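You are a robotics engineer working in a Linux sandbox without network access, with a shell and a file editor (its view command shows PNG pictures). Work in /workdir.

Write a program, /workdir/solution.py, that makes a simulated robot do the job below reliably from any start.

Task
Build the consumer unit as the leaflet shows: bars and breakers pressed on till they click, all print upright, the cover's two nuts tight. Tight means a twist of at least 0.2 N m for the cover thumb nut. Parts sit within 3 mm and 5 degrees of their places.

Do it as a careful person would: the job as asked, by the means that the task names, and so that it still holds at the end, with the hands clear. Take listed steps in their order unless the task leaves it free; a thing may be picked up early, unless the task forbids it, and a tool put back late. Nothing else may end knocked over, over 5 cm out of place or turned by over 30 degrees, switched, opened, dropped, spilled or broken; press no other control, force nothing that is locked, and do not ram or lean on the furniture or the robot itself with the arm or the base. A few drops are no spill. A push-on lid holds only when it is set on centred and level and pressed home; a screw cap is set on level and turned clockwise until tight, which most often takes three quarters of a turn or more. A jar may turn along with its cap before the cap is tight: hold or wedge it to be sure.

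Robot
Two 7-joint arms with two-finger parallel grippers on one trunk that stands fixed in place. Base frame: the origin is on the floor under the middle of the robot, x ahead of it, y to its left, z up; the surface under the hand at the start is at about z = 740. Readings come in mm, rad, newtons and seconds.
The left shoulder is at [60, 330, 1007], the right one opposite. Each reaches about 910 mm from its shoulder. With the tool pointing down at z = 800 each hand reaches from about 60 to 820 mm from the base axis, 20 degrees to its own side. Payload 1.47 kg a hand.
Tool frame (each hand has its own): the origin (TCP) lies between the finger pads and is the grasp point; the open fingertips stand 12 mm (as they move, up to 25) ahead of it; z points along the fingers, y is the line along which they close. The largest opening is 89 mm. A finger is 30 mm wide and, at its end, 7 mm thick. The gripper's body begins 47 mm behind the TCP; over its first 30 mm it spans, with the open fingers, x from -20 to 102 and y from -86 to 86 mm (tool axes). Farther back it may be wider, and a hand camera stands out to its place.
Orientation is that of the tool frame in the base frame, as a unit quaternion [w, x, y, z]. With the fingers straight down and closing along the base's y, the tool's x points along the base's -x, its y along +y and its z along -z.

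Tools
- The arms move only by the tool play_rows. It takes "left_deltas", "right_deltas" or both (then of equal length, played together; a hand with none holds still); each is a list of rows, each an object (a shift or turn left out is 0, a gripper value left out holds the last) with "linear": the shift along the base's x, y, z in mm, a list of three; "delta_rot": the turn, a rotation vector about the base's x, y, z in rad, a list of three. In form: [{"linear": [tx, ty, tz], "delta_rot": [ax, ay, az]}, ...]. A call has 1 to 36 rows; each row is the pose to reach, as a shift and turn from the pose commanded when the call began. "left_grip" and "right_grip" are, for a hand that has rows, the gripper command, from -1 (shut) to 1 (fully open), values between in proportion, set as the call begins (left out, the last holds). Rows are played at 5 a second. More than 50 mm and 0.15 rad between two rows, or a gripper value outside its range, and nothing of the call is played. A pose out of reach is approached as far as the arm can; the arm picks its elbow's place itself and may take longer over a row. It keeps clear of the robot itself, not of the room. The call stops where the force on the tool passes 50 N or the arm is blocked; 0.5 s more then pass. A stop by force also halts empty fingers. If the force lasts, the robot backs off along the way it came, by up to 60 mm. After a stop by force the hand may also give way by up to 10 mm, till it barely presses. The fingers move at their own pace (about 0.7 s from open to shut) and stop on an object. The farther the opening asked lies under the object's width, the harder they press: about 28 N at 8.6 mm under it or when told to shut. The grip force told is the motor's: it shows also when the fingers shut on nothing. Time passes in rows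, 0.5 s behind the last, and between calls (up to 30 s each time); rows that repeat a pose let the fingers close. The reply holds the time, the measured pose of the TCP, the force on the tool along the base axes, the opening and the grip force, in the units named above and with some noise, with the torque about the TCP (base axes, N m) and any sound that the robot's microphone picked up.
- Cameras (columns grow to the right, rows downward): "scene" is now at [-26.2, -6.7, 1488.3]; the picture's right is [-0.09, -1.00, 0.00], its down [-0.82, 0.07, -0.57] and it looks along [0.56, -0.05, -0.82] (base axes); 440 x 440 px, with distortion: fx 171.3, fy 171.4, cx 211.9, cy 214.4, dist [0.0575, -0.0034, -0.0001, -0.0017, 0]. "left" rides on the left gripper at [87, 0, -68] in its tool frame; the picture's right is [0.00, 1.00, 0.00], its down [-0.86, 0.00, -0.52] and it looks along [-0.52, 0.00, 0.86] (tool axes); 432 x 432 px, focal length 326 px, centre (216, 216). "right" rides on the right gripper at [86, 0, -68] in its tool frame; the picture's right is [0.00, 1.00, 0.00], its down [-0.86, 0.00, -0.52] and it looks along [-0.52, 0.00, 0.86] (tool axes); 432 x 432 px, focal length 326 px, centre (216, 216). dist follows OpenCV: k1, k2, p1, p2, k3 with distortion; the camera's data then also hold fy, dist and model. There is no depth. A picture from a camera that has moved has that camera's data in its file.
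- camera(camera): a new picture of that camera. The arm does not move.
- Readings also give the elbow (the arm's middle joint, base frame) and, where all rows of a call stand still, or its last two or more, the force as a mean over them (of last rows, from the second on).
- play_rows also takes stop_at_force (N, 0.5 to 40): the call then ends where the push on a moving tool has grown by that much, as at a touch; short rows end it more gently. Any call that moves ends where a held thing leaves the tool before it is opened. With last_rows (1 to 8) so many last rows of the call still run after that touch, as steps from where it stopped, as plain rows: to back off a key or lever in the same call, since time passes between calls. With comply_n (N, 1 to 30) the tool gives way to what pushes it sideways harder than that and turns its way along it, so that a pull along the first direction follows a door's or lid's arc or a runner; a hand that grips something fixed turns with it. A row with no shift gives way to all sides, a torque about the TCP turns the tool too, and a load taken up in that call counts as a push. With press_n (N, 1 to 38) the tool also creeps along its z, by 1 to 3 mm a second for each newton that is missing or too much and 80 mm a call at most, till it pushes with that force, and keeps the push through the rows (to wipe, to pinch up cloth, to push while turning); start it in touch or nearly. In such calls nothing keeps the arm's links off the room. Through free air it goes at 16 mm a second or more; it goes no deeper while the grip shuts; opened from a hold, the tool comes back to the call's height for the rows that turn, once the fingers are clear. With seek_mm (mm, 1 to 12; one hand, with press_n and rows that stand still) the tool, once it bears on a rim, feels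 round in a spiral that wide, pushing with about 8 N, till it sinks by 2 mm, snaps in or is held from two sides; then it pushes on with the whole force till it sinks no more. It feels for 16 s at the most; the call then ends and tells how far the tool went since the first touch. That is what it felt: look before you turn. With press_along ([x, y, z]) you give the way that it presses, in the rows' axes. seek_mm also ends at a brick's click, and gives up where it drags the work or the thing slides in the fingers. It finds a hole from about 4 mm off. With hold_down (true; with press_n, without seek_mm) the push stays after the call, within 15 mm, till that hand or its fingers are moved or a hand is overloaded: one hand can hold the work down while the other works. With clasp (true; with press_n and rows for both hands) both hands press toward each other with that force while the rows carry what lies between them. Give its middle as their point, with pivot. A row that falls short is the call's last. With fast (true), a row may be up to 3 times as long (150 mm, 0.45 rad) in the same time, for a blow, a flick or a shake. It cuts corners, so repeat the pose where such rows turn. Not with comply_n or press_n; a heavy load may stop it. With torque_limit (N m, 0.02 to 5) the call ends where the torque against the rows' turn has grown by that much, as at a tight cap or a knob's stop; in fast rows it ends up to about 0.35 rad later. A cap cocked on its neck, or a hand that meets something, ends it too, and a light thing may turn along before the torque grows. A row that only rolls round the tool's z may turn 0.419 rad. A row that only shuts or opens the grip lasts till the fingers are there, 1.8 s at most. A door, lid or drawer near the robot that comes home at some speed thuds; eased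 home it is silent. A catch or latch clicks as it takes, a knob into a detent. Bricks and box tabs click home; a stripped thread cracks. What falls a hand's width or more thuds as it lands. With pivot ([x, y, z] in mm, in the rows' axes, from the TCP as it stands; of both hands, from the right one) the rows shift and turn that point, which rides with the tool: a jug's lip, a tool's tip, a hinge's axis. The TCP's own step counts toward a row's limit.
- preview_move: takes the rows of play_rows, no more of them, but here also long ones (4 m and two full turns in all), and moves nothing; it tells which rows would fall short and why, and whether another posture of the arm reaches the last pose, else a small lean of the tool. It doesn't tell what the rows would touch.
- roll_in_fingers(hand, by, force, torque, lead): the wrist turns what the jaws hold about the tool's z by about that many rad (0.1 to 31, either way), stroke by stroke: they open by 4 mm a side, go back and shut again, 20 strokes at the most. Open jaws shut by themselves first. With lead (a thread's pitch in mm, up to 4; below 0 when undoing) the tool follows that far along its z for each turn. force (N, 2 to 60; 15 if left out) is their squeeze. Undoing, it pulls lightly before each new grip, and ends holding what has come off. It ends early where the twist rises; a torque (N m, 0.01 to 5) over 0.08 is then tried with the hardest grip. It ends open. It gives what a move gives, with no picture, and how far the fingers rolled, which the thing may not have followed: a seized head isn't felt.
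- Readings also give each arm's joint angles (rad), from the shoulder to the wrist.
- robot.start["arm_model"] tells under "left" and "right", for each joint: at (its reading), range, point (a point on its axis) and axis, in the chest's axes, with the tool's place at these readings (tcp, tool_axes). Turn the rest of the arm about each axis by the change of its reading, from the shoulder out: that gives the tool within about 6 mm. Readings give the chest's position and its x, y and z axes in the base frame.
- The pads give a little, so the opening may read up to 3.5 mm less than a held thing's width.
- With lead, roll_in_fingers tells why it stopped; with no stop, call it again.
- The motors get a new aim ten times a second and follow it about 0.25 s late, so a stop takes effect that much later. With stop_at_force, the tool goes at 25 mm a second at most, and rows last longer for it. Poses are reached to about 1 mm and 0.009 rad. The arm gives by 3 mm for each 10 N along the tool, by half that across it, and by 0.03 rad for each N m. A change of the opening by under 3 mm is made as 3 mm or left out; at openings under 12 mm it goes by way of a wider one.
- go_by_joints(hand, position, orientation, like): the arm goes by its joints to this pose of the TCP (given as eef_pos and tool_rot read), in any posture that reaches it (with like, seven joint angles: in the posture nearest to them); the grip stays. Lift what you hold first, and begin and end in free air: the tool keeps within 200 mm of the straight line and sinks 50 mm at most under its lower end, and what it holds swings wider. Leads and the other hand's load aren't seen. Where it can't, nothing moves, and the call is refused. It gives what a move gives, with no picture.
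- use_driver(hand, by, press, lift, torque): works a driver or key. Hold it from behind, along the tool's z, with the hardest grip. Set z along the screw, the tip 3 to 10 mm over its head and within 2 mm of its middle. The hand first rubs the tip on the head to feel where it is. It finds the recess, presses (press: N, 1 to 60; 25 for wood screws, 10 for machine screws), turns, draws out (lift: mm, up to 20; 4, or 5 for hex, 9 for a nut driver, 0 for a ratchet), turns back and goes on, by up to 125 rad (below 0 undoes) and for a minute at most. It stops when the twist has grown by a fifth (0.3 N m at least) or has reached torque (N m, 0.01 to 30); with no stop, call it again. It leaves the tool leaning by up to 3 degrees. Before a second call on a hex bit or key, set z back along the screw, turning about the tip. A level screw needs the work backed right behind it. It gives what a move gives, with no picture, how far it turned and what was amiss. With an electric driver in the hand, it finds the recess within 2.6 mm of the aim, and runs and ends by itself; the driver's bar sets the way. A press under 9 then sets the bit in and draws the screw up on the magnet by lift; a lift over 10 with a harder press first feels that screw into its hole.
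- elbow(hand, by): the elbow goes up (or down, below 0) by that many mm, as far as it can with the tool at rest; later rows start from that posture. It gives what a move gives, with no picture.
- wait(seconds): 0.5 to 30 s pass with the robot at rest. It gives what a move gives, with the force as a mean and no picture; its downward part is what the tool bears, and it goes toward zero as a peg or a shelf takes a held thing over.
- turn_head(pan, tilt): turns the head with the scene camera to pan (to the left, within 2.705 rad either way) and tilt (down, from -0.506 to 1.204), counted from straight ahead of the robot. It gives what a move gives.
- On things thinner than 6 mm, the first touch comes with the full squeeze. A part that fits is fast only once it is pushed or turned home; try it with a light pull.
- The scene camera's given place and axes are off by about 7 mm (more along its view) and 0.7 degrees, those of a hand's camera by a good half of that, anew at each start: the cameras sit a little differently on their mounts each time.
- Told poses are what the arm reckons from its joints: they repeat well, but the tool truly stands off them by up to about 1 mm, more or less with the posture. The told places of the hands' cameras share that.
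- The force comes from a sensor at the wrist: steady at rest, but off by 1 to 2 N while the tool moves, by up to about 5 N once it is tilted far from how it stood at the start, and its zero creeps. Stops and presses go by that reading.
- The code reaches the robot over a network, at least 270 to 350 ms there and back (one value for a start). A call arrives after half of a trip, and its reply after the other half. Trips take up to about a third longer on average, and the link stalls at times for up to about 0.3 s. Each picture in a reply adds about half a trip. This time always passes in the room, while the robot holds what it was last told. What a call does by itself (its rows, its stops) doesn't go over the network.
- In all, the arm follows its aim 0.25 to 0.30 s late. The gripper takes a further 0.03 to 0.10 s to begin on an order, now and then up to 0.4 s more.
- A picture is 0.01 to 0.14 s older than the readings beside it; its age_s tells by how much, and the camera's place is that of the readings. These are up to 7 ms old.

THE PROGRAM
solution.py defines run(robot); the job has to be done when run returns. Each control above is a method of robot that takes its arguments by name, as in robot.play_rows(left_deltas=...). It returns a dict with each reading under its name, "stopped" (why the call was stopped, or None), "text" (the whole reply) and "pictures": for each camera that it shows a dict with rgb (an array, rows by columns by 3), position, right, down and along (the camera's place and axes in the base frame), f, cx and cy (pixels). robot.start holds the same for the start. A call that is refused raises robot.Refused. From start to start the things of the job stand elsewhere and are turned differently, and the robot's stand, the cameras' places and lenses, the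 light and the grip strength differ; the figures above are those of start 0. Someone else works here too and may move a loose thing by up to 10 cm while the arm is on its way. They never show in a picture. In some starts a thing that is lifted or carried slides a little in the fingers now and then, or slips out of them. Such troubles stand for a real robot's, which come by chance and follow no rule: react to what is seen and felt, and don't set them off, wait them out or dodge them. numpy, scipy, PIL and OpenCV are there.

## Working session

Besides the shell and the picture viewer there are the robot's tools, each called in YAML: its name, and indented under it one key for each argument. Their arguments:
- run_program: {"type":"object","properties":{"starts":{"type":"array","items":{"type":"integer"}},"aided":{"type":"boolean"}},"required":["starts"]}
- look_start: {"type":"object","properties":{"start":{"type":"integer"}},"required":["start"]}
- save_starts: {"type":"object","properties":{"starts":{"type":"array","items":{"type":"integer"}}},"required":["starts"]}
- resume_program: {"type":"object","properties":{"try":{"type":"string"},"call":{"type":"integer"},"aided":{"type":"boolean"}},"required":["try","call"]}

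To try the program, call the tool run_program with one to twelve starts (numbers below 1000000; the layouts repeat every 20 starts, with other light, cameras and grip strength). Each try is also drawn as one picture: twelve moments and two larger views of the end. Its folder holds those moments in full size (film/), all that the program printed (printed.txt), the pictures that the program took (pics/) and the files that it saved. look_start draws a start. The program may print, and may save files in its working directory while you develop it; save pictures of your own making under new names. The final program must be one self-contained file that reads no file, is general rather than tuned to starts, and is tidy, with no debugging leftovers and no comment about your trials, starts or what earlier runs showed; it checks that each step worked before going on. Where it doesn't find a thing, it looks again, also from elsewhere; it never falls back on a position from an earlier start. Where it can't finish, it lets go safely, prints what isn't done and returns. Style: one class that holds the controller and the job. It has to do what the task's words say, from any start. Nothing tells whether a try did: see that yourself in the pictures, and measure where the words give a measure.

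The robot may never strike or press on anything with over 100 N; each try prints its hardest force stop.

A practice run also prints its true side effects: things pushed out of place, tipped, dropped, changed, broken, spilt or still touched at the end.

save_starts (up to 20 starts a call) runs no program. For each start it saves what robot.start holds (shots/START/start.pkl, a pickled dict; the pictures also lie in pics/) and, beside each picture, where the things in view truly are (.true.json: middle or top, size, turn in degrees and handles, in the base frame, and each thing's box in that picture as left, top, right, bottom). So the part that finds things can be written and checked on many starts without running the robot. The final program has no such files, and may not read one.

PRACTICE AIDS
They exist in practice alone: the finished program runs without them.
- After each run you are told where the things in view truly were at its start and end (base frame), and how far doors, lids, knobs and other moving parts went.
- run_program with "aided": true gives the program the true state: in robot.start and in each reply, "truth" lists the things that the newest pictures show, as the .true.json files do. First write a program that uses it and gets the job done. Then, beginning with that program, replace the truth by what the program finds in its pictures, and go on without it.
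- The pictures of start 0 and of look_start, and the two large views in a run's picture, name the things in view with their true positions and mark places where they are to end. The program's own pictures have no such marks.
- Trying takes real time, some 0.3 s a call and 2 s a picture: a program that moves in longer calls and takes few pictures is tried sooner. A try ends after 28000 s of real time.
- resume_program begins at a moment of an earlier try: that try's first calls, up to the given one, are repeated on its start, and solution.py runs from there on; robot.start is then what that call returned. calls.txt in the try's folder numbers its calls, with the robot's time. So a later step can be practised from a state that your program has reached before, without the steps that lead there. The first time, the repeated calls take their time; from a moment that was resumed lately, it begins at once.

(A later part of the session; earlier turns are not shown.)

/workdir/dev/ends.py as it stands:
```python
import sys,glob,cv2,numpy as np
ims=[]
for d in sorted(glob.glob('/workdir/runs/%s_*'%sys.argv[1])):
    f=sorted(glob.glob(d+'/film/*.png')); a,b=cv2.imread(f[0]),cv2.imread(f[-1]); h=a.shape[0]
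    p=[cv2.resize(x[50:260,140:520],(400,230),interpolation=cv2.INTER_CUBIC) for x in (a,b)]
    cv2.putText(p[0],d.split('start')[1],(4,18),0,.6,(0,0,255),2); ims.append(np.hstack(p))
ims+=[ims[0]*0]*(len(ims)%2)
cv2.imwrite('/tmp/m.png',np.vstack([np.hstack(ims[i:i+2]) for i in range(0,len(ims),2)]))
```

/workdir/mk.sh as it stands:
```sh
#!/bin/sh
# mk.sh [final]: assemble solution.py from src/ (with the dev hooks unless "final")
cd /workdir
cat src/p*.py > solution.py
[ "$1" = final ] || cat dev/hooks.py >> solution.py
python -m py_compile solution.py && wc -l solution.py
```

```bash
cd /workdir && ./mk.sh final && wc -l solution.py && awk 'length>120' solution.py | wc -l && python -c "import solution; print('ok')" && grep -n "open(\|pickle\|np.load\|np.save\|imwrite\|truth\|hook" solution.py | head
```

```text
2059 solution.py
2059 solution.py
0
ok
```

```bash
cd /workdir && cp solution.py /workdir/dev/final_v1.py && md5sum solution.py
```

```text
4437f23ab206cbd0639d195f1a8f0401  solution.py
```

run_program:
  starts: [200,201,202,203,204,205,206,207,208,209,210,211]

```text
start 200: the program ran to its end; ended at 1978 s after 1033 calls; force stops 0; side effects: none; picture: runs/036_start200/film.png
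truly, at the start (base frame, mm): consumer unit base middle [515.0, -100.0, 776.0], turned -90.0 degrees; consumer unit cover middle [402.0, -367.0, 750.0], turned 16.0 degrees; neutral terminal bar middle [290.0, -139.0, 747.0], turned 89.0 degrees; earth terminal bar middle [351.0, -159.0, 747.0], turned -29.0 degrees; insulated busbar middle [459.0, 127.0, 746.0], turned -97.0 degrees; main switch module middle [308.0, 359.0, 758.0], turned 178.0 degrees; earth leakage module middle [385.0, 202.0, 758.0], turned -179.0 degrees; hob breaker module middle [563.0, 136.0, 749.0], turned -36.0 degrees; oven breaker module middle [478.0, 360.0, 749.0], turned -93.0 degrees; socket breaker module middle [338.0, 81.0, 749.0], turned -148.0 degrees; fridge breaker module middle [299.0, 181.0, 749.0], turned -18.0 degrees; light breaker module middle [689.0, 16.0, 749.0], turned 88.0 degrees; cover thumb nut middle [709.0, -295.0, 748.0], turned -144.0 degrees; cover thumb nut middle [620.0, -461.0, 748.0], turned -85.0 degrees
truly, at the end (base frame, mm): consumer unit base middle [515.0, -101.0, 776.0], turned -90.0 degrees; consumer unit cover middle [514.0, -102.0, 804.0], turned -90.0 degrees; main switch module middle [506.0, -165.0, 783.0], turned -90.0 degrees; earth leakage module middle [507.0, -129.0, 782.0], turned -90.0 degrees; hob breaker module middle [507.0, -101.0, 782.0], turned -90.0 degrees; oven breaker module middle [507.0, -83.0, 782.0], turned -90.0 degrees; socket breaker module middle [507.0, -65.0, 782.0], turned -90.0 degrees; fridge breaker module middle [506.0, -47.0, 783.0], turned -90.0 degrees; light breaker module middle [507.0, -29.0, 782.0], turned -90.0 degrees; cover thumb nut middle [514.0, -202.0, 805.0], turned -151.0 degrees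; cover thumb nut middle [515.0, 0.0, 805.0], turned -53.0 degrees
The first nut is tight at 0.40 N m.
The second nut is tight at 0.34 N m.

start 201: the program ran to its end; ended at 1998 s after 991 calls; force stops 0; side effects: none; picture: runs/036_start201/film.png
truly, at the start (base frame, mm): consumer unit base middle [541.0, -105.0, 776.0], turned 12.0 degrees; consumer unit cover middle [388.0, -369.0, 750.0], turned -90.0 degrees; neutral terminal bar middle [352.0, 131.0, 747.0], turned 100.0 degrees; earth terminal bar middle [302.0, -9.0, 753.0], turned -87.0 degrees; insulated busbar middle [365.0, -88.0, 753.0], turned -95.0 degrees; main switch module middle [539.0, 202.0, 758.0], turned -134.0 degrees; earth leakage module middle [620.0, 82.0, 758.0], turned 86.0 degrees; hob breaker module middle [371.0, 389.0, 749.0], turned -39.0 degrees; oven breaker module middle [315.0, 239.0, 749.0], turned 25.0 degrees; socket breaker module middle [384.0, 271.0, 749.0], turned -65.0 degrees; fridge breaker module middle [561.0, 353.0, 749.0], turned 22.0 degrees; light breaker module middle [475.0, 154.0, 749.0], turned -88.0 degrees; cover thumb nut middle [621.0, -482.0, 748.0], turned -55.0 degrees; cover thumb nut middle [613.0, -315.0, 748.0], turned 42.0 degrees
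truly, at the end (base frame, mm): consumer unit base middle [541.0, -104.0, 776.0], turned 12.0 degrees; consumer unit cover middle [541.0, -104.0, 804.0], turned 12.0 degrees; main switch module middle [605.0, -99.0, 782.0], turned 12.0 degrees; earth leakage module middle [570.0, -106.0, 782.0], turned 12.0 degrees; hob breaker module middle [543.0, -112.0, 782.0], turned 12.0 degrees; oven breaker module middle [525.0, -116.0, 783.0], turned 12.0 degrees; socket breaker module middle [508.0, -119.0, 783.0], turned 12.0 degrees; fridge breaker module middle [490.0, -122.0, 783.0], turned 12.0 degrees; light breaker module middle [473.0, -127.0, 782.0], turned 12.0 degrees; cover thumb nut middle [640.0, -83.0, 805.0], turned -179.0 degrees; cover thumb nut middle [442.0, -124.0, 805.0], turned 91.0 degrees
The first nut is tight at 0.36 N m.
The second nut is tight at 0.33 N m.

start 202: the program ran to its end; ended at 2328 s after 1204 calls; force stops 1, the hardest at 50 N; side effects: none; picture: runs/036_start202/film.png
truly, at the start (base frame, mm): consumer unit base middle [441.0, -100.0, 776.0], turned -91.0 degrees; consumer unit cover middle [364.0, -413.0, 750.0], turned -101.0 degrees; neutral terminal bar middle [288.0, -61.0, 747.0], turned 87.0 degrees; earth terminal bar middle [247.0, 51.0, 747.0], turned 129.0 degrees; insulated busbar middle [233.0, -123.0, 746.0], turned 95.0 degrees; main switch module middle [378.0, 103.0, 758.0], turned 102.0 degrees; earth leakage module middle [421.0, 350.0, 758.0], turned -159.0 degrees; hob breaker module middle [233.0, 230.0, 749.0], turned -135.0 degrees; oven breaker module middle [434.0, 228.0, 749.0], turned 128.0 degrees; socket breaker module middle [496.0, 106.0, 749.0], turned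 -29.0 degrees; fridge breaker module middle [560.0, 220.0, 749.0], turned -10.0 degrees; light breaker module middle [350.0, 231.0, 749.0], turned 63.0 degrees; cover thumb nut middle [541.0, -303.0, 748.0], turned 125.0 degrees; cover thumb nut middle [665.0, -326.0, 748.0], turned 133.0 degrees; leaflet middle [787.0, -47.0, 873.0], turned -98.0 degrees
truly, at the end (base frame, mm): consumer unit base middle [441.0, -101.0, 776.0], turned -91.0 degrees; consumer unit cover middle [441.0, -101.0, 804.0], turned -91.0 degrees; main switch module middle [432.0, -164.0, 783.0], turned -91.0 degrees; earth leakage module middle [433.0, -128.0, 782.0], turned -91.0 degrees; hob breaker module middle [433.0, -101.0, 783.0], turned -91.0 degrees; oven breaker module middle [434.0, -83.0, 782.0], turned -91.0 degrees; socket breaker module middle [434.0, -65.0, 783.0], turned -91.0 degrees; fridge breaker module middle [435.0, -47.0, 783.0], turned -91.0 degrees; light breaker module middle [435.0, -29.0, 782.0], turned -91.0 degrees; cover thumb nut middle [439.0, -202.0, 805.0], turned -23.0 degrees; cover thumb nut middle [443.0, 0.0, 805.0], turned -163.0 degrees
The first nut is tight at 0.41 N m.
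The second nut is tight at 0.45 N m.

start 203: the program ran to its end; ended at 1971 s after 1031 calls; force stops 1, the hardest at 50 N; side effects: none; picture: runs/036_start203/film.png
truly, at the start (base frame, mm): consumer unit base middle [515.0, -100.0, 776.0], turned -90.0 degrees; consumer unit cover middle [432.0, -394.0, 750.0], turned -177.0 degrees; neutral terminal bar middle [317.0, -172.0, 747.0], turned 60.0 degrees; earth terminal bar middle [306.0, 31.0, 747.0], turned 100.0 degrees; insulated busbar middle [383.0, -77.0, 746.0], turned 92.0 degrees; main switch module middle [521.0, 89.0, 758.0], turned -55.0 degrees; earth leakage module middle [418.0, 236.0, 758.0], turned -91.0 degrees; hob breaker module middle [449.0, 381.0, 749.0], turned 149.0 degrees; oven breaker module middle [627.0, 126.0, 749.0], turned 135.0 degrees; socket breaker module middle [391.0, 155.0, 749.0], turned -106.0 degrees; fridge breaker module middle [539.0, 252.0, 749.0], turned -15.0 degrees; light breaker module middle [343.0, 376.0, 749.0], turned -141.0 degrees; cover thumb nut middle [616.0, -406.0, 748.0], turned -32.0 degrees; cover thumb nut middle [666.0, -112.0, 748.0], turned 50.0 degrees; leaflet middle [823.0, -117.0, 873.0], turned -97.0 degrees
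truly, at the end (base frame, mm): consumer unit base middle [515.0, -100.0, 776.0], turned -90.0 degrees; consumer unit cover middle [516.0, -100.0, 804.0], turned -90.0 degrees; main switch module middle [507.0, -164.0, 783.0], turned -90.0 degrees; earth leakage module middle [508.0, -128.0, 783.0], turned -90.0 degrees; hob breaker module middle [507.0, -100.0, 783.0], turned -90.0 degrees; oven breaker module middle [507.0, -82.0, 783.0], turned -90.0 degrees; socket breaker module middle [508.0, -64.0, 783.0], turned -90.0 degrees; fridge breaker module middle [508.0, -46.0, 782.0], turned -90.0 degrees; light breaker module middle [508.0, -28.0, 783.0], turned -90.0 degrees; cover thumb nut middle [515.0, 1.0, 805.0], turned -31.0 degrees; cover thumb nut middle [515.0, -201.0, 805.0], turned -37.0 degrees
The first nut is tight at 0.34 N m.
The second nut is tight at 0.39 N m.

start 204: the program ran to its end; ended at 1960 s after 1058 calls; force stops 1, the hardest at 50 N; side effects: none; picture: runs/036_start204/film.png
truly, at the start (base frame, mm): consumer unit base middle [452.0, -6.0, 776.0], turned -87.0 degrees; consumer unit cover middle [366.0, -365.0, 750.0], turned 27.0 degrees; neutral terminal bar middle [483.0, -178.0, 747.0], turned 161.0 degrees; earth terminal bar middle [250.0, 93.0, 747.0], turned -53.0 degrees; insulated busbar middle [323.0, 45.0, 753.0], turned -89.0 degrees; main switch module middle [272.0, 221.0, 758.0], turned 128.0 degrees; earth leakage module middle [613.0, -62.0, 758.0], turned 155.0 degrees; hob breaker module middle [433.0, 405.0, 749.0], turned -59.0 degrees; oven breaker module middle [613.0, 317.0, 749.0], turned 31.0 degrees; socket breaker module middle [387.0, 228.0, 749.0], turned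 162.0 degrees; fridge breaker module middle [317.0, 501.0, 749.0], turned 177.0 degrees; light breaker module middle [317.0, 376.0, 749.0], turned 96.0 degrees; cover thumb nut middle [312.0, -181.0, 748.0], turned 93.0 degrees; cover thumb nut middle [597.0, -273.0, 748.0], turned 162.0 degrees; leaflet middle [782.0, -37.0, 873.0], turned -91.0 degrees
truly, at the end (base frame, mm): consumer unit base middle [453.0, -6.0, 776.0], turned -87.0 degrees; consumer unit cover middle [366.0, -365.0, 750.0], turned 27.0 degrees; neutral terminal bar middle [508.0, 49.0, 757.0], turned 93.0 degrees; earth terminal bar middle [514.0, -54.0, 757.0], turned 93.0 degrees; insulated busbar middle [398.0, -9.0, 757.0], turned 93.0 degrees; main switch module middle [449.0, -70.0, 783.0], turned -87.0 degrees; earth leakage module middle [446.0, -33.0, 782.0], turned -87.0 degrees; hob breaker module middle [445.0, -6.0, 783.0], turned -87.0 degrees; oven breaker module middle [444.0, 12.0, 783.0], turned -87.0 degrees; socket breaker module middle [443.0, 30.0, 783.0], turned -87.0 degrees; fridge breaker module middle [315.0, 502.0, 749.0], turned 176.0 degrees; light breaker module middle [317.0, 376.0, 749.0], turned 96.0 degrees; cover thumb nut middle [312.0, -181.0, 748.0], turned 93.0 degrees; cover thumb nut middle [597.0, -273.0, 748.0], turned 162.0 degrees
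Stopped at the fridge breaker: the fridge breaker is no longer where it was. Not done: fridge breaker, light breaker, cover, first nut, second nut.

start 205: the program ran to its end; ended at 2270 s after 1189 calls; force stops 1, the hardest at 61 N; side effects: none; picture: runs/036_start205/film.png
truly, at the start (base frame, mm): consumer unit base middle [556.0, -68.0, 776.0], turned -86.0 degrees; consumer unit cover middle [478.0, -458.0, 750.0], turned -8.0 degrees; neutral terminal bar middle [376.0, 94.0, 747.0], turned 75.0 degrees; earth terminal bar middle [396.0, -261.0, 747.0], turned -165.0 degrees; insulated busbar middle [382.0, -45.0, 753.0], turned -103.0 degrees; main switch module middle [475.0, 130.0, 758.0], turned -19.0 degrees; earth leakage module middle [713.0, 124.0, 758.0], turned -179.0 degrees; hob breaker module middle [408.0, 429.0, 749.0], turned 7.0 degrees; oven breaker module middle [340.0, 242.0, 749.0], turned -178.0 degrees; socket breaker module middle [638.0, 240.0, 749.0], turned -129.0 degrees; fridge breaker module middle [492.0, 281.0, 749.0], turned -173.0 degrees; light breaker module middle [612.0, 126.0, 749.0], turned -78.0 degrees; cover thumb nut middle [539.0, -282.0, 748.0], turned -135.0 degrees; cover thumb nut middle [700.0, -283.0, 748.0], turned -1.0 degrees
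truly, at the end (base frame, mm): consumer unit base middle [556.0, -68.0, 776.0], turned -86.0 degrees; consumer unit cover middle [556.0, -69.0, 804.0], turned -86.0 degrees; main switch module middle [553.0, -132.0, 782.0], turned -86.0 degrees; earth leakage module middle [550.0, -96.0, 782.0], turned -86.0 degrees; hob breaker module middle [549.0, -69.0, 782.0], turned -86.0 degrees; oven breaker module middle [547.0, -51.0, 783.0], turned -86.0 degrees; socket breaker module middle [546.0, -33.0, 783.0], turned -86.0 degrees; fridge breaker module middle [545.0, -15.0, 782.0], turned -86.0 degrees; light breaker module middle [544.0, 3.0, 782.0], turned -86.0 degrees; cover thumb nut middle [549.0, 33.0, 805.0], turned -132.0 degrees; cover thumb nut middle [564.0, -169.0, 805.0], turned -3.0 degrees
The first nut is tight at 0.41 N m.
The second nut is tight at 0.33 N m.

start 206: the program ran to its end; ended at 1987 s after 989 calls; force stops 1, the hardest at 50 N; side effects: none; picture: runs/036_start206/film.png
truly, at the start (base frame, mm): consumer unit base middle [500.0, -24.0, 776.0], turned -87.0 degrees; consumer unit cover middle [502.0, -381.0, 750.0], turned -1.0 degrees; neutral terminal bar middle [350.0, -77.0, 747.0], turned 87.0 degrees; earth terminal bar middle [342.0, 77.0, 747.0], turned 62.0 degrees; insulated busbar middle [301.0, -163.0, 746.0], turned -87.0 degrees; main switch module middle [593.0, 196.0, 758.0], turned 69.0 degrees; earth leakage module middle [310.0, 229.0, 758.0], turned -32.0 degrees; hob breaker module middle [480.0, 264.0, 749.0], turned 180.0 degrees; oven breaker module middle [582.0, 336.0, 775.0], turned 57.0 degrees; socket breaker module middle [444.0, 422.0, 749.0], turned 98.0 degrees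; fridge breaker module middle [450.0, 149.0, 749.0], turned 94.0 degrees; light breaker module middle [646.0, -93.0, 749.0], turned 178.0 degrees; cover thumb nut middle [703.0, -276.0, 748.0], turned -118.0 degrees; cover thumb nut middle [559.0, -235.0, 748.0], turned 131.0 degrees; leaflet middle [819.0, 3.0, 873.0], turned -95.0 degrees
truly, at the end (base frame, mm): consumer unit base middle [500.0, -25.0, 776.0], turned -87.0 degrees; consumer unit cover middle [500.0, -25.0, 804.0], turned -86.0 degrees; main switch module middle [495.0, -89.0, 783.0], turned -87.0 degrees; earth leakage module middle [494.0, -53.0, 782.0], turned -87.0 degrees; hob breaker module middle [492.0, -25.0, 782.0], turned -87.0 degrees; oven breaker module middle [491.0, -7.0, 782.0], turned -87.0 degrees; socket breaker module middle [490.0, 10.0, 783.0], turned -87.0 degrees; fridge breaker module middle [489.0, 28.0, 782.0], turned -87.0 degrees; light breaker module middle [488.0, 46.0, 782.0], turned -87.0 degrees; cover thumb nut middle [494.0, 76.0, 805.0], turned -102.0 degrees; cover thumb nut middle [506.0, -126.0, 805.0], turned 124.0 degrees
The first nut is tight at 0.32 N m.
The second nut is tight at 0.34 N m.

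start 207: the program ran to its end; ended at 2086 s after 1043 calls; force stops 1, the hardest at 80 N; side effects: none; picture: runs/036_start207/film.png
truly, at the start (base frame, mm): consumer unit base middle [497.0, -136.0, 776.0], turned 13.0 degrees; consumer unit cover middle [389.0, -435.0, 750.0], turned -90.0 degrees; neutral terminal bar middle [254.0, -230.0, 747.0], turned 83.0 degrees; earth terminal bar middle [272.0, -58.0, 747.0], turned -89.0 degrees; insulated busbar middle [315.0, -202.0, 753.0], turned -105.0 degrees; main switch module middle [361.0, 359.0, 758.0], turned 27.0 degrees; earth leakage module middle [540.0, 256.0, 758.0], turned -90.0 degrees; hob breaker module middle [237.0, 44.0, 749.0], turned -144.0 degrees; oven breaker module middle [556.0, 81.0, 749.0], turned -161.0 degrees; socket breaker module middle [308.0, 136.0, 749.0], turned -65.0 degrees; fridge breaker module middle [427.0, 158.0, 749.0], turned -74.0 degrees; light breaker module middle [301.0, 246.0, 749.0], turned 5.0 degrees; cover thumb nut middle [626.0, -332.0, 748.0], turned 160.0 degrees; cover thumb nut middle [578.0, -400.0, 748.0], turned -178.0 degrees; leaflet middle [786.0, -62.0, 873.0], turned -92.0 degrees
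truly, at the end (base frame, mm): consumer unit base middle [497.0, -137.0, 776.0], turned 13.0 degrees; consumer unit cover middle [497.0, -137.0, 804.0], turned 13.0 degrees; main switch module middle [561.0, -130.0, 782.0], turned 13.0 degrees; earth leakage module middle [526.0, -139.0, 783.0], turned 13.0 degrees; hob breaker module middle [499.0, -145.0, 782.0], turned 13.0 degrees; oven breaker module middle [482.0, -149.0, 782.0], turned 13.0 degrees; socket breaker module middle [464.0, -153.0, 782.0], turned 13.0 degrees; fridge breaker module middle [447.0, -158.0, 782.0], turned 13.0 degrees; light breaker module middle [429.0, -162.0, 782.0], turned 13.0 degrees; cover thumb nut middle [399.0, -160.0, 805.0], turned -171.0 degrees; cover thumb nut middle [596.0, -114.0, 805.0], turned -162.0 degrees
The first nut is tight at 0.34 N m.
The second nut is tight at 0.35 N m.

start 208: the program ran to its end; ended at 2241 s after 1127 calls; force stops 0; side effects: none; picture: runs/036_start208/film.png
truly, at the start (base frame, mm): consumer unit base middle [588.0, -51.0, 776.0], turned -19.0 degrees; consumer unit cover middle [460.0, -373.0, 750.0], turned -84.0 degrees; neutral terminal bar middle [351.0, -152.0, 747.0], turned -75.0 degrees; earth terminal bar middle [355.0, 10.0, 747.0], turned -137.0 degrees; insulated busbar middle [418.0, -50.0, 753.0], turned -90.0 degrees; main switch module middle [372.0, 113.0, 758.0], turned 109.0 degrees; earth leakage module middle [683.0, 165.0, 758.0], turned -72.0 degrees; hob breaker module middle [608.0, 346.0, 749.0], turned -141.0 degrees; oven breaker module middle [515.0, 216.0, 749.0], turned -155.0 degrees; socket breaker module middle [393.0, 214.0, 749.0], turned -93.0 degrees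; fridge breaker module middle [562.0, 129.0, 749.0], turned -53.0 degrees; light breaker module middle [530.0, 468.0, 749.0], turned 34.0 degrees; cover thumb nut middle [616.0, -305.0, 748.0], turned -73.0 degrees; cover thumb nut middle [642.0, -232.0, 748.0], turned -177.0 degrees
truly, at the end (base frame, mm): consumer unit base middle [589.0, -51.0, 776.0], turned -19.0 degrees; consumer unit cover middle [589.0, -51.0, 804.0], turned -19.0 degrees; main switch module middle [647.0, -80.0, 783.0], turned -19.0 degrees; earth leakage module middle [613.0, -68.0, 783.0], turned -19.0 degrees; hob breaker module middle [587.0, -59.0, 782.0], turned -19.0 degrees; oven breaker module middle [570.0, -53.0, 782.0], turned -19.0 degrees; socket breaker module middle [553.0, -47.0, 782.0], turned -19.0 degrees; fridge breaker module middle [536.0, -41.0, 783.0], turned -19.0 degrees; light breaker module middle [519.0, -35.0, 783.0], turned -19.0 degrees; cover thumb nut middle [685.0, -85.0, 805.0], turned -64.0 degrees; cover thumb nut middle [494.0, -18.0, 805.0], turned -115.0 degrees
The first nut is tight at 0.34 N m.
The second nut is tight at 0.31 N m.

start 209: the program ran to its end; ended at 2009 s after 997 calls; force stops 1, the hardest at 64 N; side effects: none; picture: runs/036_start209/film.png
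truly, at the start (base frame, mm): consumer unit base middle [498.0, -130.0, 776.0], turned -97.0 degrees; consumer unit cover middle [401.0, -481.0, 750.0], turned -160.0 degrees; neutral terminal bar middle [261.0, -269.0, 747.0], turned 68.0 degrees; earth terminal bar middle [340.0, 33.0, 747.0], turned -114.0 degrees; insulated busbar middle [529.0, 80.0, 746.0], turned 175.0 degrees; main switch module middle [457.0, 182.0, 758.0], turned -75.0 degrees; earth leakage module middle [591.0, 187.0, 758.0], turned 105.0 degrees; hob breaker module middle [261.0, 272.0, 749.0], turned -27.0 degrees; oven breaker module middle [310.0, 143.0, 749.0], turned -171.0 degrees; socket breaker module middle [559.0, 314.0, 749.0], turned 160.0 degrees; fridge breaker module middle [296.0, -69.0, 749.0], turned -83.0 degrees; light breaker module middle [378.0, 341.0, 749.0], turned -164.0 degrees; cover thumb nut middle [330.0, -258.0, 748.0], turned 53.0 degrees; cover thumb nut middle [670.0, -400.0, 748.0], turned -152.0 degrees; leaflet middle [755.0, -78.0, 873.0], turned -89.0 degrees
truly, at the end (base frame, mm): consumer unit base middle [498.0, -130.0, 776.0], turned -98.0 degrees; consumer unit cover middle [498.0, -130.0, 804.0], turned -98.0 degrees; main switch module middle [482.0, -192.0, 782.0], turned -98.0 degrees; earth leakage module middle [487.0, -156.0, 782.0], turned -98.0 degrees; hob breaker module middle [491.0, -129.0, 782.0], turned -98.0 degrees; oven breaker module middle [493.0, -111.0, 782.0], turned -98.0 degrees; socket breaker module middle [496.0, -93.0, 783.0], turned -98.0 degrees; fridge breaker module middle [498.0, -75.0, 782.0], turned -98.0 degrees; light breaker module middle [501.0, -58.0, 783.0], turned -98.0 degrees; cover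 thumb nut middle [512.0, -30.0, 805.0], turned 79.0 degrees; cover thumb nut middle [485.0, -230.0, 805.0], turned -139.0 degrees
The first nut is tight at 0.43 N m.
The second nut is tight at 0.34 N m.

start 210: the program ran to its end; ended at 2057 s after 1036 calls; force stops 0; side effects: none; picture: runs/036_start210/film.png
truly, at the start (base frame, mm): consumer unit base middle [453.0, -122.0, 776.0], turned -83.0 degrees; consumer unit cover middle [406.0, -458.0, 750.0], turned -63.0 degrees; neutral terminal bar middle [473.0, 70.0, 747.0], turned -111.0 degrees; earth terminal bar middle [266.0, 93.0, 747.0], turned -66.0 degrees; insulated busbar middle [292.0, -158.0, 753.0], turned -92.0 degrees; main switch module middle [469.0, 228.0, 758.0], turned -150.0 degrees; earth leakage module middle [568.0, 75.0, 758.0], turned 163.0 degrees; hob breaker module middle [223.0, 208.0, 749.0], turned -178.0 degrees; oven breaker module middle [375.0, 87.0, 749.0], turned 135.0 degrees; socket breaker module middle [326.0, 245.0, 775.0], turned -154.0 degrees; fridge breaker module middle [338.0, 354.0, 749.0], turned -67.0 degrees; light breaker module middle [614.0, 191.0, 749.0], turned 16.0 degrees; cover thumb nut middle [579.0, -309.0, 748.0], turned 6.0 degrees; leaflet middle [786.0, -105.0, 873.0], turned -98.0 degrees
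truly, at the end (base frame, mm): consumer unit base middle [453.0, -122.0, 776.0], turned -83.0 degrees; consumer unit cover middle [453.0, -123.0, 804.0], turned -82.0 degrees; main switch module middle [453.0, -187.0, 782.0], turned -83.0 degrees; earth leakage module middle [449.0, -151.0, 782.0], turned -83.0 degrees; hob breaker module middle [446.0, -123.0, 782.0], turned -83.0 degrees; oven breaker module middle [443.0, -106.0, 783.0], turned -83.0 degrees; socket breaker module middle [441.0, -88.0, 783.0], turned -83.0 degrees; fridge breaker module middle [439.0, -70.0, 782.0], turned -83.0 degrees; light breaker module middle [437.0, -52.0, 782.0], turned -83.0 degrees; cover thumb nut middle [441.0, -22.0, 805.0], turned 90.0 degrees; cover thumb nut middle [465.0, -223.0, 805.0], turned 50.0 degrees
The first nut is tight at 0.35 N m.
The second nut is tight at 0.37 N m.

start 211: the program ran to its end; ended at 1974 s after 991 calls; force stops 1, the hardest at 50 N; side effects: none; picture: runs/036_start211/film.png
truly, at the start (base frame, mm): consumer unit base middle [552.0, -165.0, 776.0], turned -74.0 degrees; consumer unit cover middle [433.0, -463.0, 750.0], turned 80.0 degrees; neutral terminal bar middle [292.0, -191.0, 747.0], turned -105.0 degrees; earth terminal bar middle [319.0, -93.0, 753.0], turned -85.0 degrees; insulated busbar middle [352.0, -162.0, 753.0], turned -89.0 degrees; main switch module middle [354.0, 124.0, 758.0], turned 24.0 degrees; earth leakage module middle [547.0, 286.0, 758.0], turned 73.0 degrees; hob breaker module middle [521.0, 59.0, 749.0], turned 128.0 degrees; oven breaker module middle [333.0, -9.0, 749.0], turned 75.0 degrees; socket breaker module middle [282.0, 94.0, 749.0], turned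 -160.0 degrees; fridge breaker module middle [327.0, 332.0, 749.0], turned -163.0 degrees; light breaker module middle [665.0, 92.0, 749.0], turned -7.0 degrees; cover thumb nut middle [632.0, -357.0, 748.0], turned -154.0 degrees; cover thumb nut middle [363.0, -294.0, 748.0], turned -154.0 degrees; leaflet middle [823.0, -217.0, 873.0], turned -86.0 degrees
truly, at the end (base frame, mm): consumer unit base middle [552.0, -166.0, 776.0], turned -74.0 degrees; consumer unit cover middle [552.0, -166.0, 804.0], turned -74.0 degrees; main switch module middle [562.0, -229.0, 782.0], turned -74.0 degrees; earth leakage module middle [552.0, -194.0, 782.0], turned -74.0 degrees; hob breaker module middle [545.0, -168.0, 783.0], turned -74.0 degrees; oven breaker module middle [540.0, -151.0, 783.0], turned -74.0 degrees; socket breaker module middle [535.0, -133.0, 783.0], turned -74.0 degrees; fridge breaker module middle [530.0, -116.0, 783.0], turned -74.0 degrees; light breaker module middle [524.0, -99.0, 783.0], turned -74.0 degrees; cover thumb nut middle [580.0, -263.0, 805.0], turned -137.0 degrees; cover thumb nut middle [524.0, -69.0, 805.0], turned 168.0 degrees
The first nut is tight at 0.34 N m.
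The second nut is tight at 0.39 N m.
```

```bash
cd /workdir && python dev/ends.py 036 && ls runs/036_start204 && tail -60 runs/036_start204/calls.txt | cut -c1-220
```

```text
calls.txt
film
film.png
pics
printed.txt
solution.py
999 1851.1 s play_rows
1000 1855.0 s go_by_joints
1001 1856.3 s wait
1002 1856.7 s camera
1003 1858.2 s play_rows
1004 1859.4 s play_rows
1005 1861.3 s go_by_joints
1006 1862.7 s wait
1007 1863.1 s camera
1008 1867.7 s go_by_joints
1009 1869.0 s wait
1010 1869.4 s camera
1011 1876.2 s go_by_joints
1012 1877.5 s wait
1013 1877.9 s camera
1014 1879.9 s play_rows
1015 1882.2 s go_by_joints
1016 1883.6 s wait
1017 1884.0 s camera
1018 1886.4 s go_by_joints
1019 1887.7 s wait
1020 1888.0 s camera
1021 1891.3 s go_by_joints
1022 1892.6 s wait
1023 1893.1 s camera
1024 1895.6 s go_by_joints
1025 1896.9 s wait
1026 1897.3 s camera
1027 1898.5 s play_rows
1028 1903.5 s go_by_joints
1029 1904.8 s wait
1030 1905.2 s camera
1031 1907.7 s go_by_joints
1032 1909.1 s wait
1033 1909.5 s camera
1034 1912.6 s go_by_joints
1035 1913.9 s wait
1036 1914.3 s camera
1037 1916.9 s go_by_joints
1038 1918.3 s wait
1039 1918.7 s camera
1040 1920.1 s play_rows
1041 1922.7 s go_by_joints
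1042 1924.1 s wait
1043 1924.4 s camera
1044 1928.0 s go_by_joints
1045 1931.3 s go_by_joints
1046 1932.7 s wait
1047 1933.0 s camera
1048 1937.2 s go_by_joints
1049 1941.2 s go_by_joints
1050 1942.6 s wait
1051 1943.0 s camera
1052 1948.7 s play_rows
1053 1951.2 s go_by_joints
1054 1952.6 s wait
1055 1953.0 s camera
1056 1954.4 s play_rows
1057 1956.3 s go_by_joints
1058 1960.1 s go_by_joints
```

View /tmp/m.png

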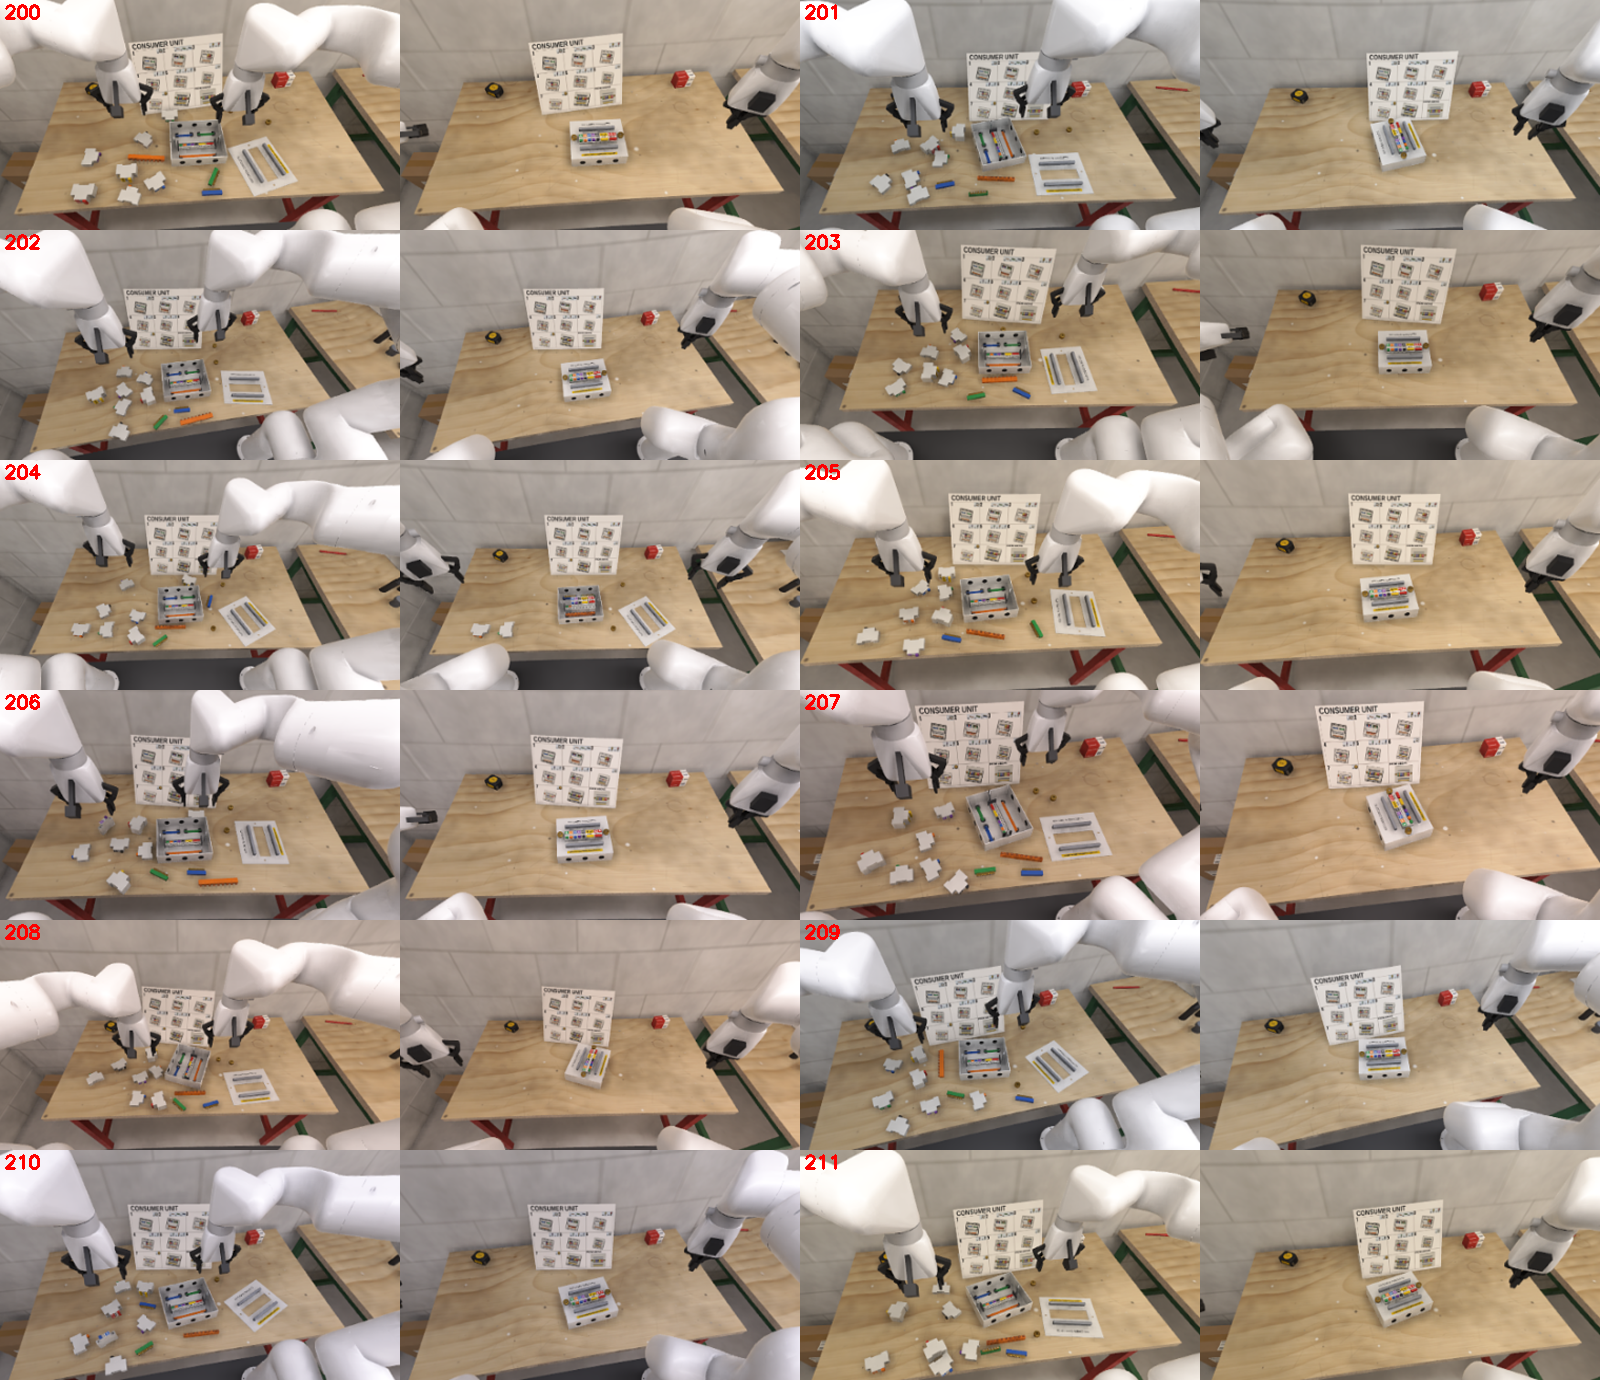

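```bash
cd /workdir && grep -n "no longer where" src/*.py src/p* 2>/dev/null | head; ls src; wc -l src/*; ls runs/036_start204/pics | wc -l; ls runs/036_start204/pics | tail -30; grep -v "play_rows$\|go_by_joints$\|wait$\|camera$" runs/036_start204/calls.txt | head -30; echo; grep -v "play_rows$\|go_by_joints$\|wait$\|camera$" runs/036_start207/calls.txt | head -60
```

```text
src/p5_search.py:304:            raise RuntimeError(f"the {next(iter(self.lost))} is no longer where it was")
src/p5_search.py:304:            raise RuntimeError(f"the {next(iter(self.lost))} is no longer where it was")
p1_geometry.py
p2_models.py
p3_motion.py
p4_vision.py
p5_search.py
p6_plan.py
p7_job.py
   189 src/p1_geometry.py
   287 src/p2_models.py
   322 src/p3_motion.py
   268 src/p4_vision.py
   388 src/p5_search.py
   194 src/p6_plan.py
   411 src/p7_job.py
  2059 total
462
945_right.json
945_right.png
949_right.json
949_right.png
953_left.json
953_left.png
958_left.json
958_left.png
961_left.json
961_left.png
964_left.json
964_left.png
968_left.json
968_left.png
974_left.json
974_left.png
977_left.json
977_left.png
980_left.json
980_left.png
984_left.json
984_left.png
989_left.json
989_left.png
992_left.json
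992_left.png
995_left.json
995_left.png
999_left.json
999_left.png
```

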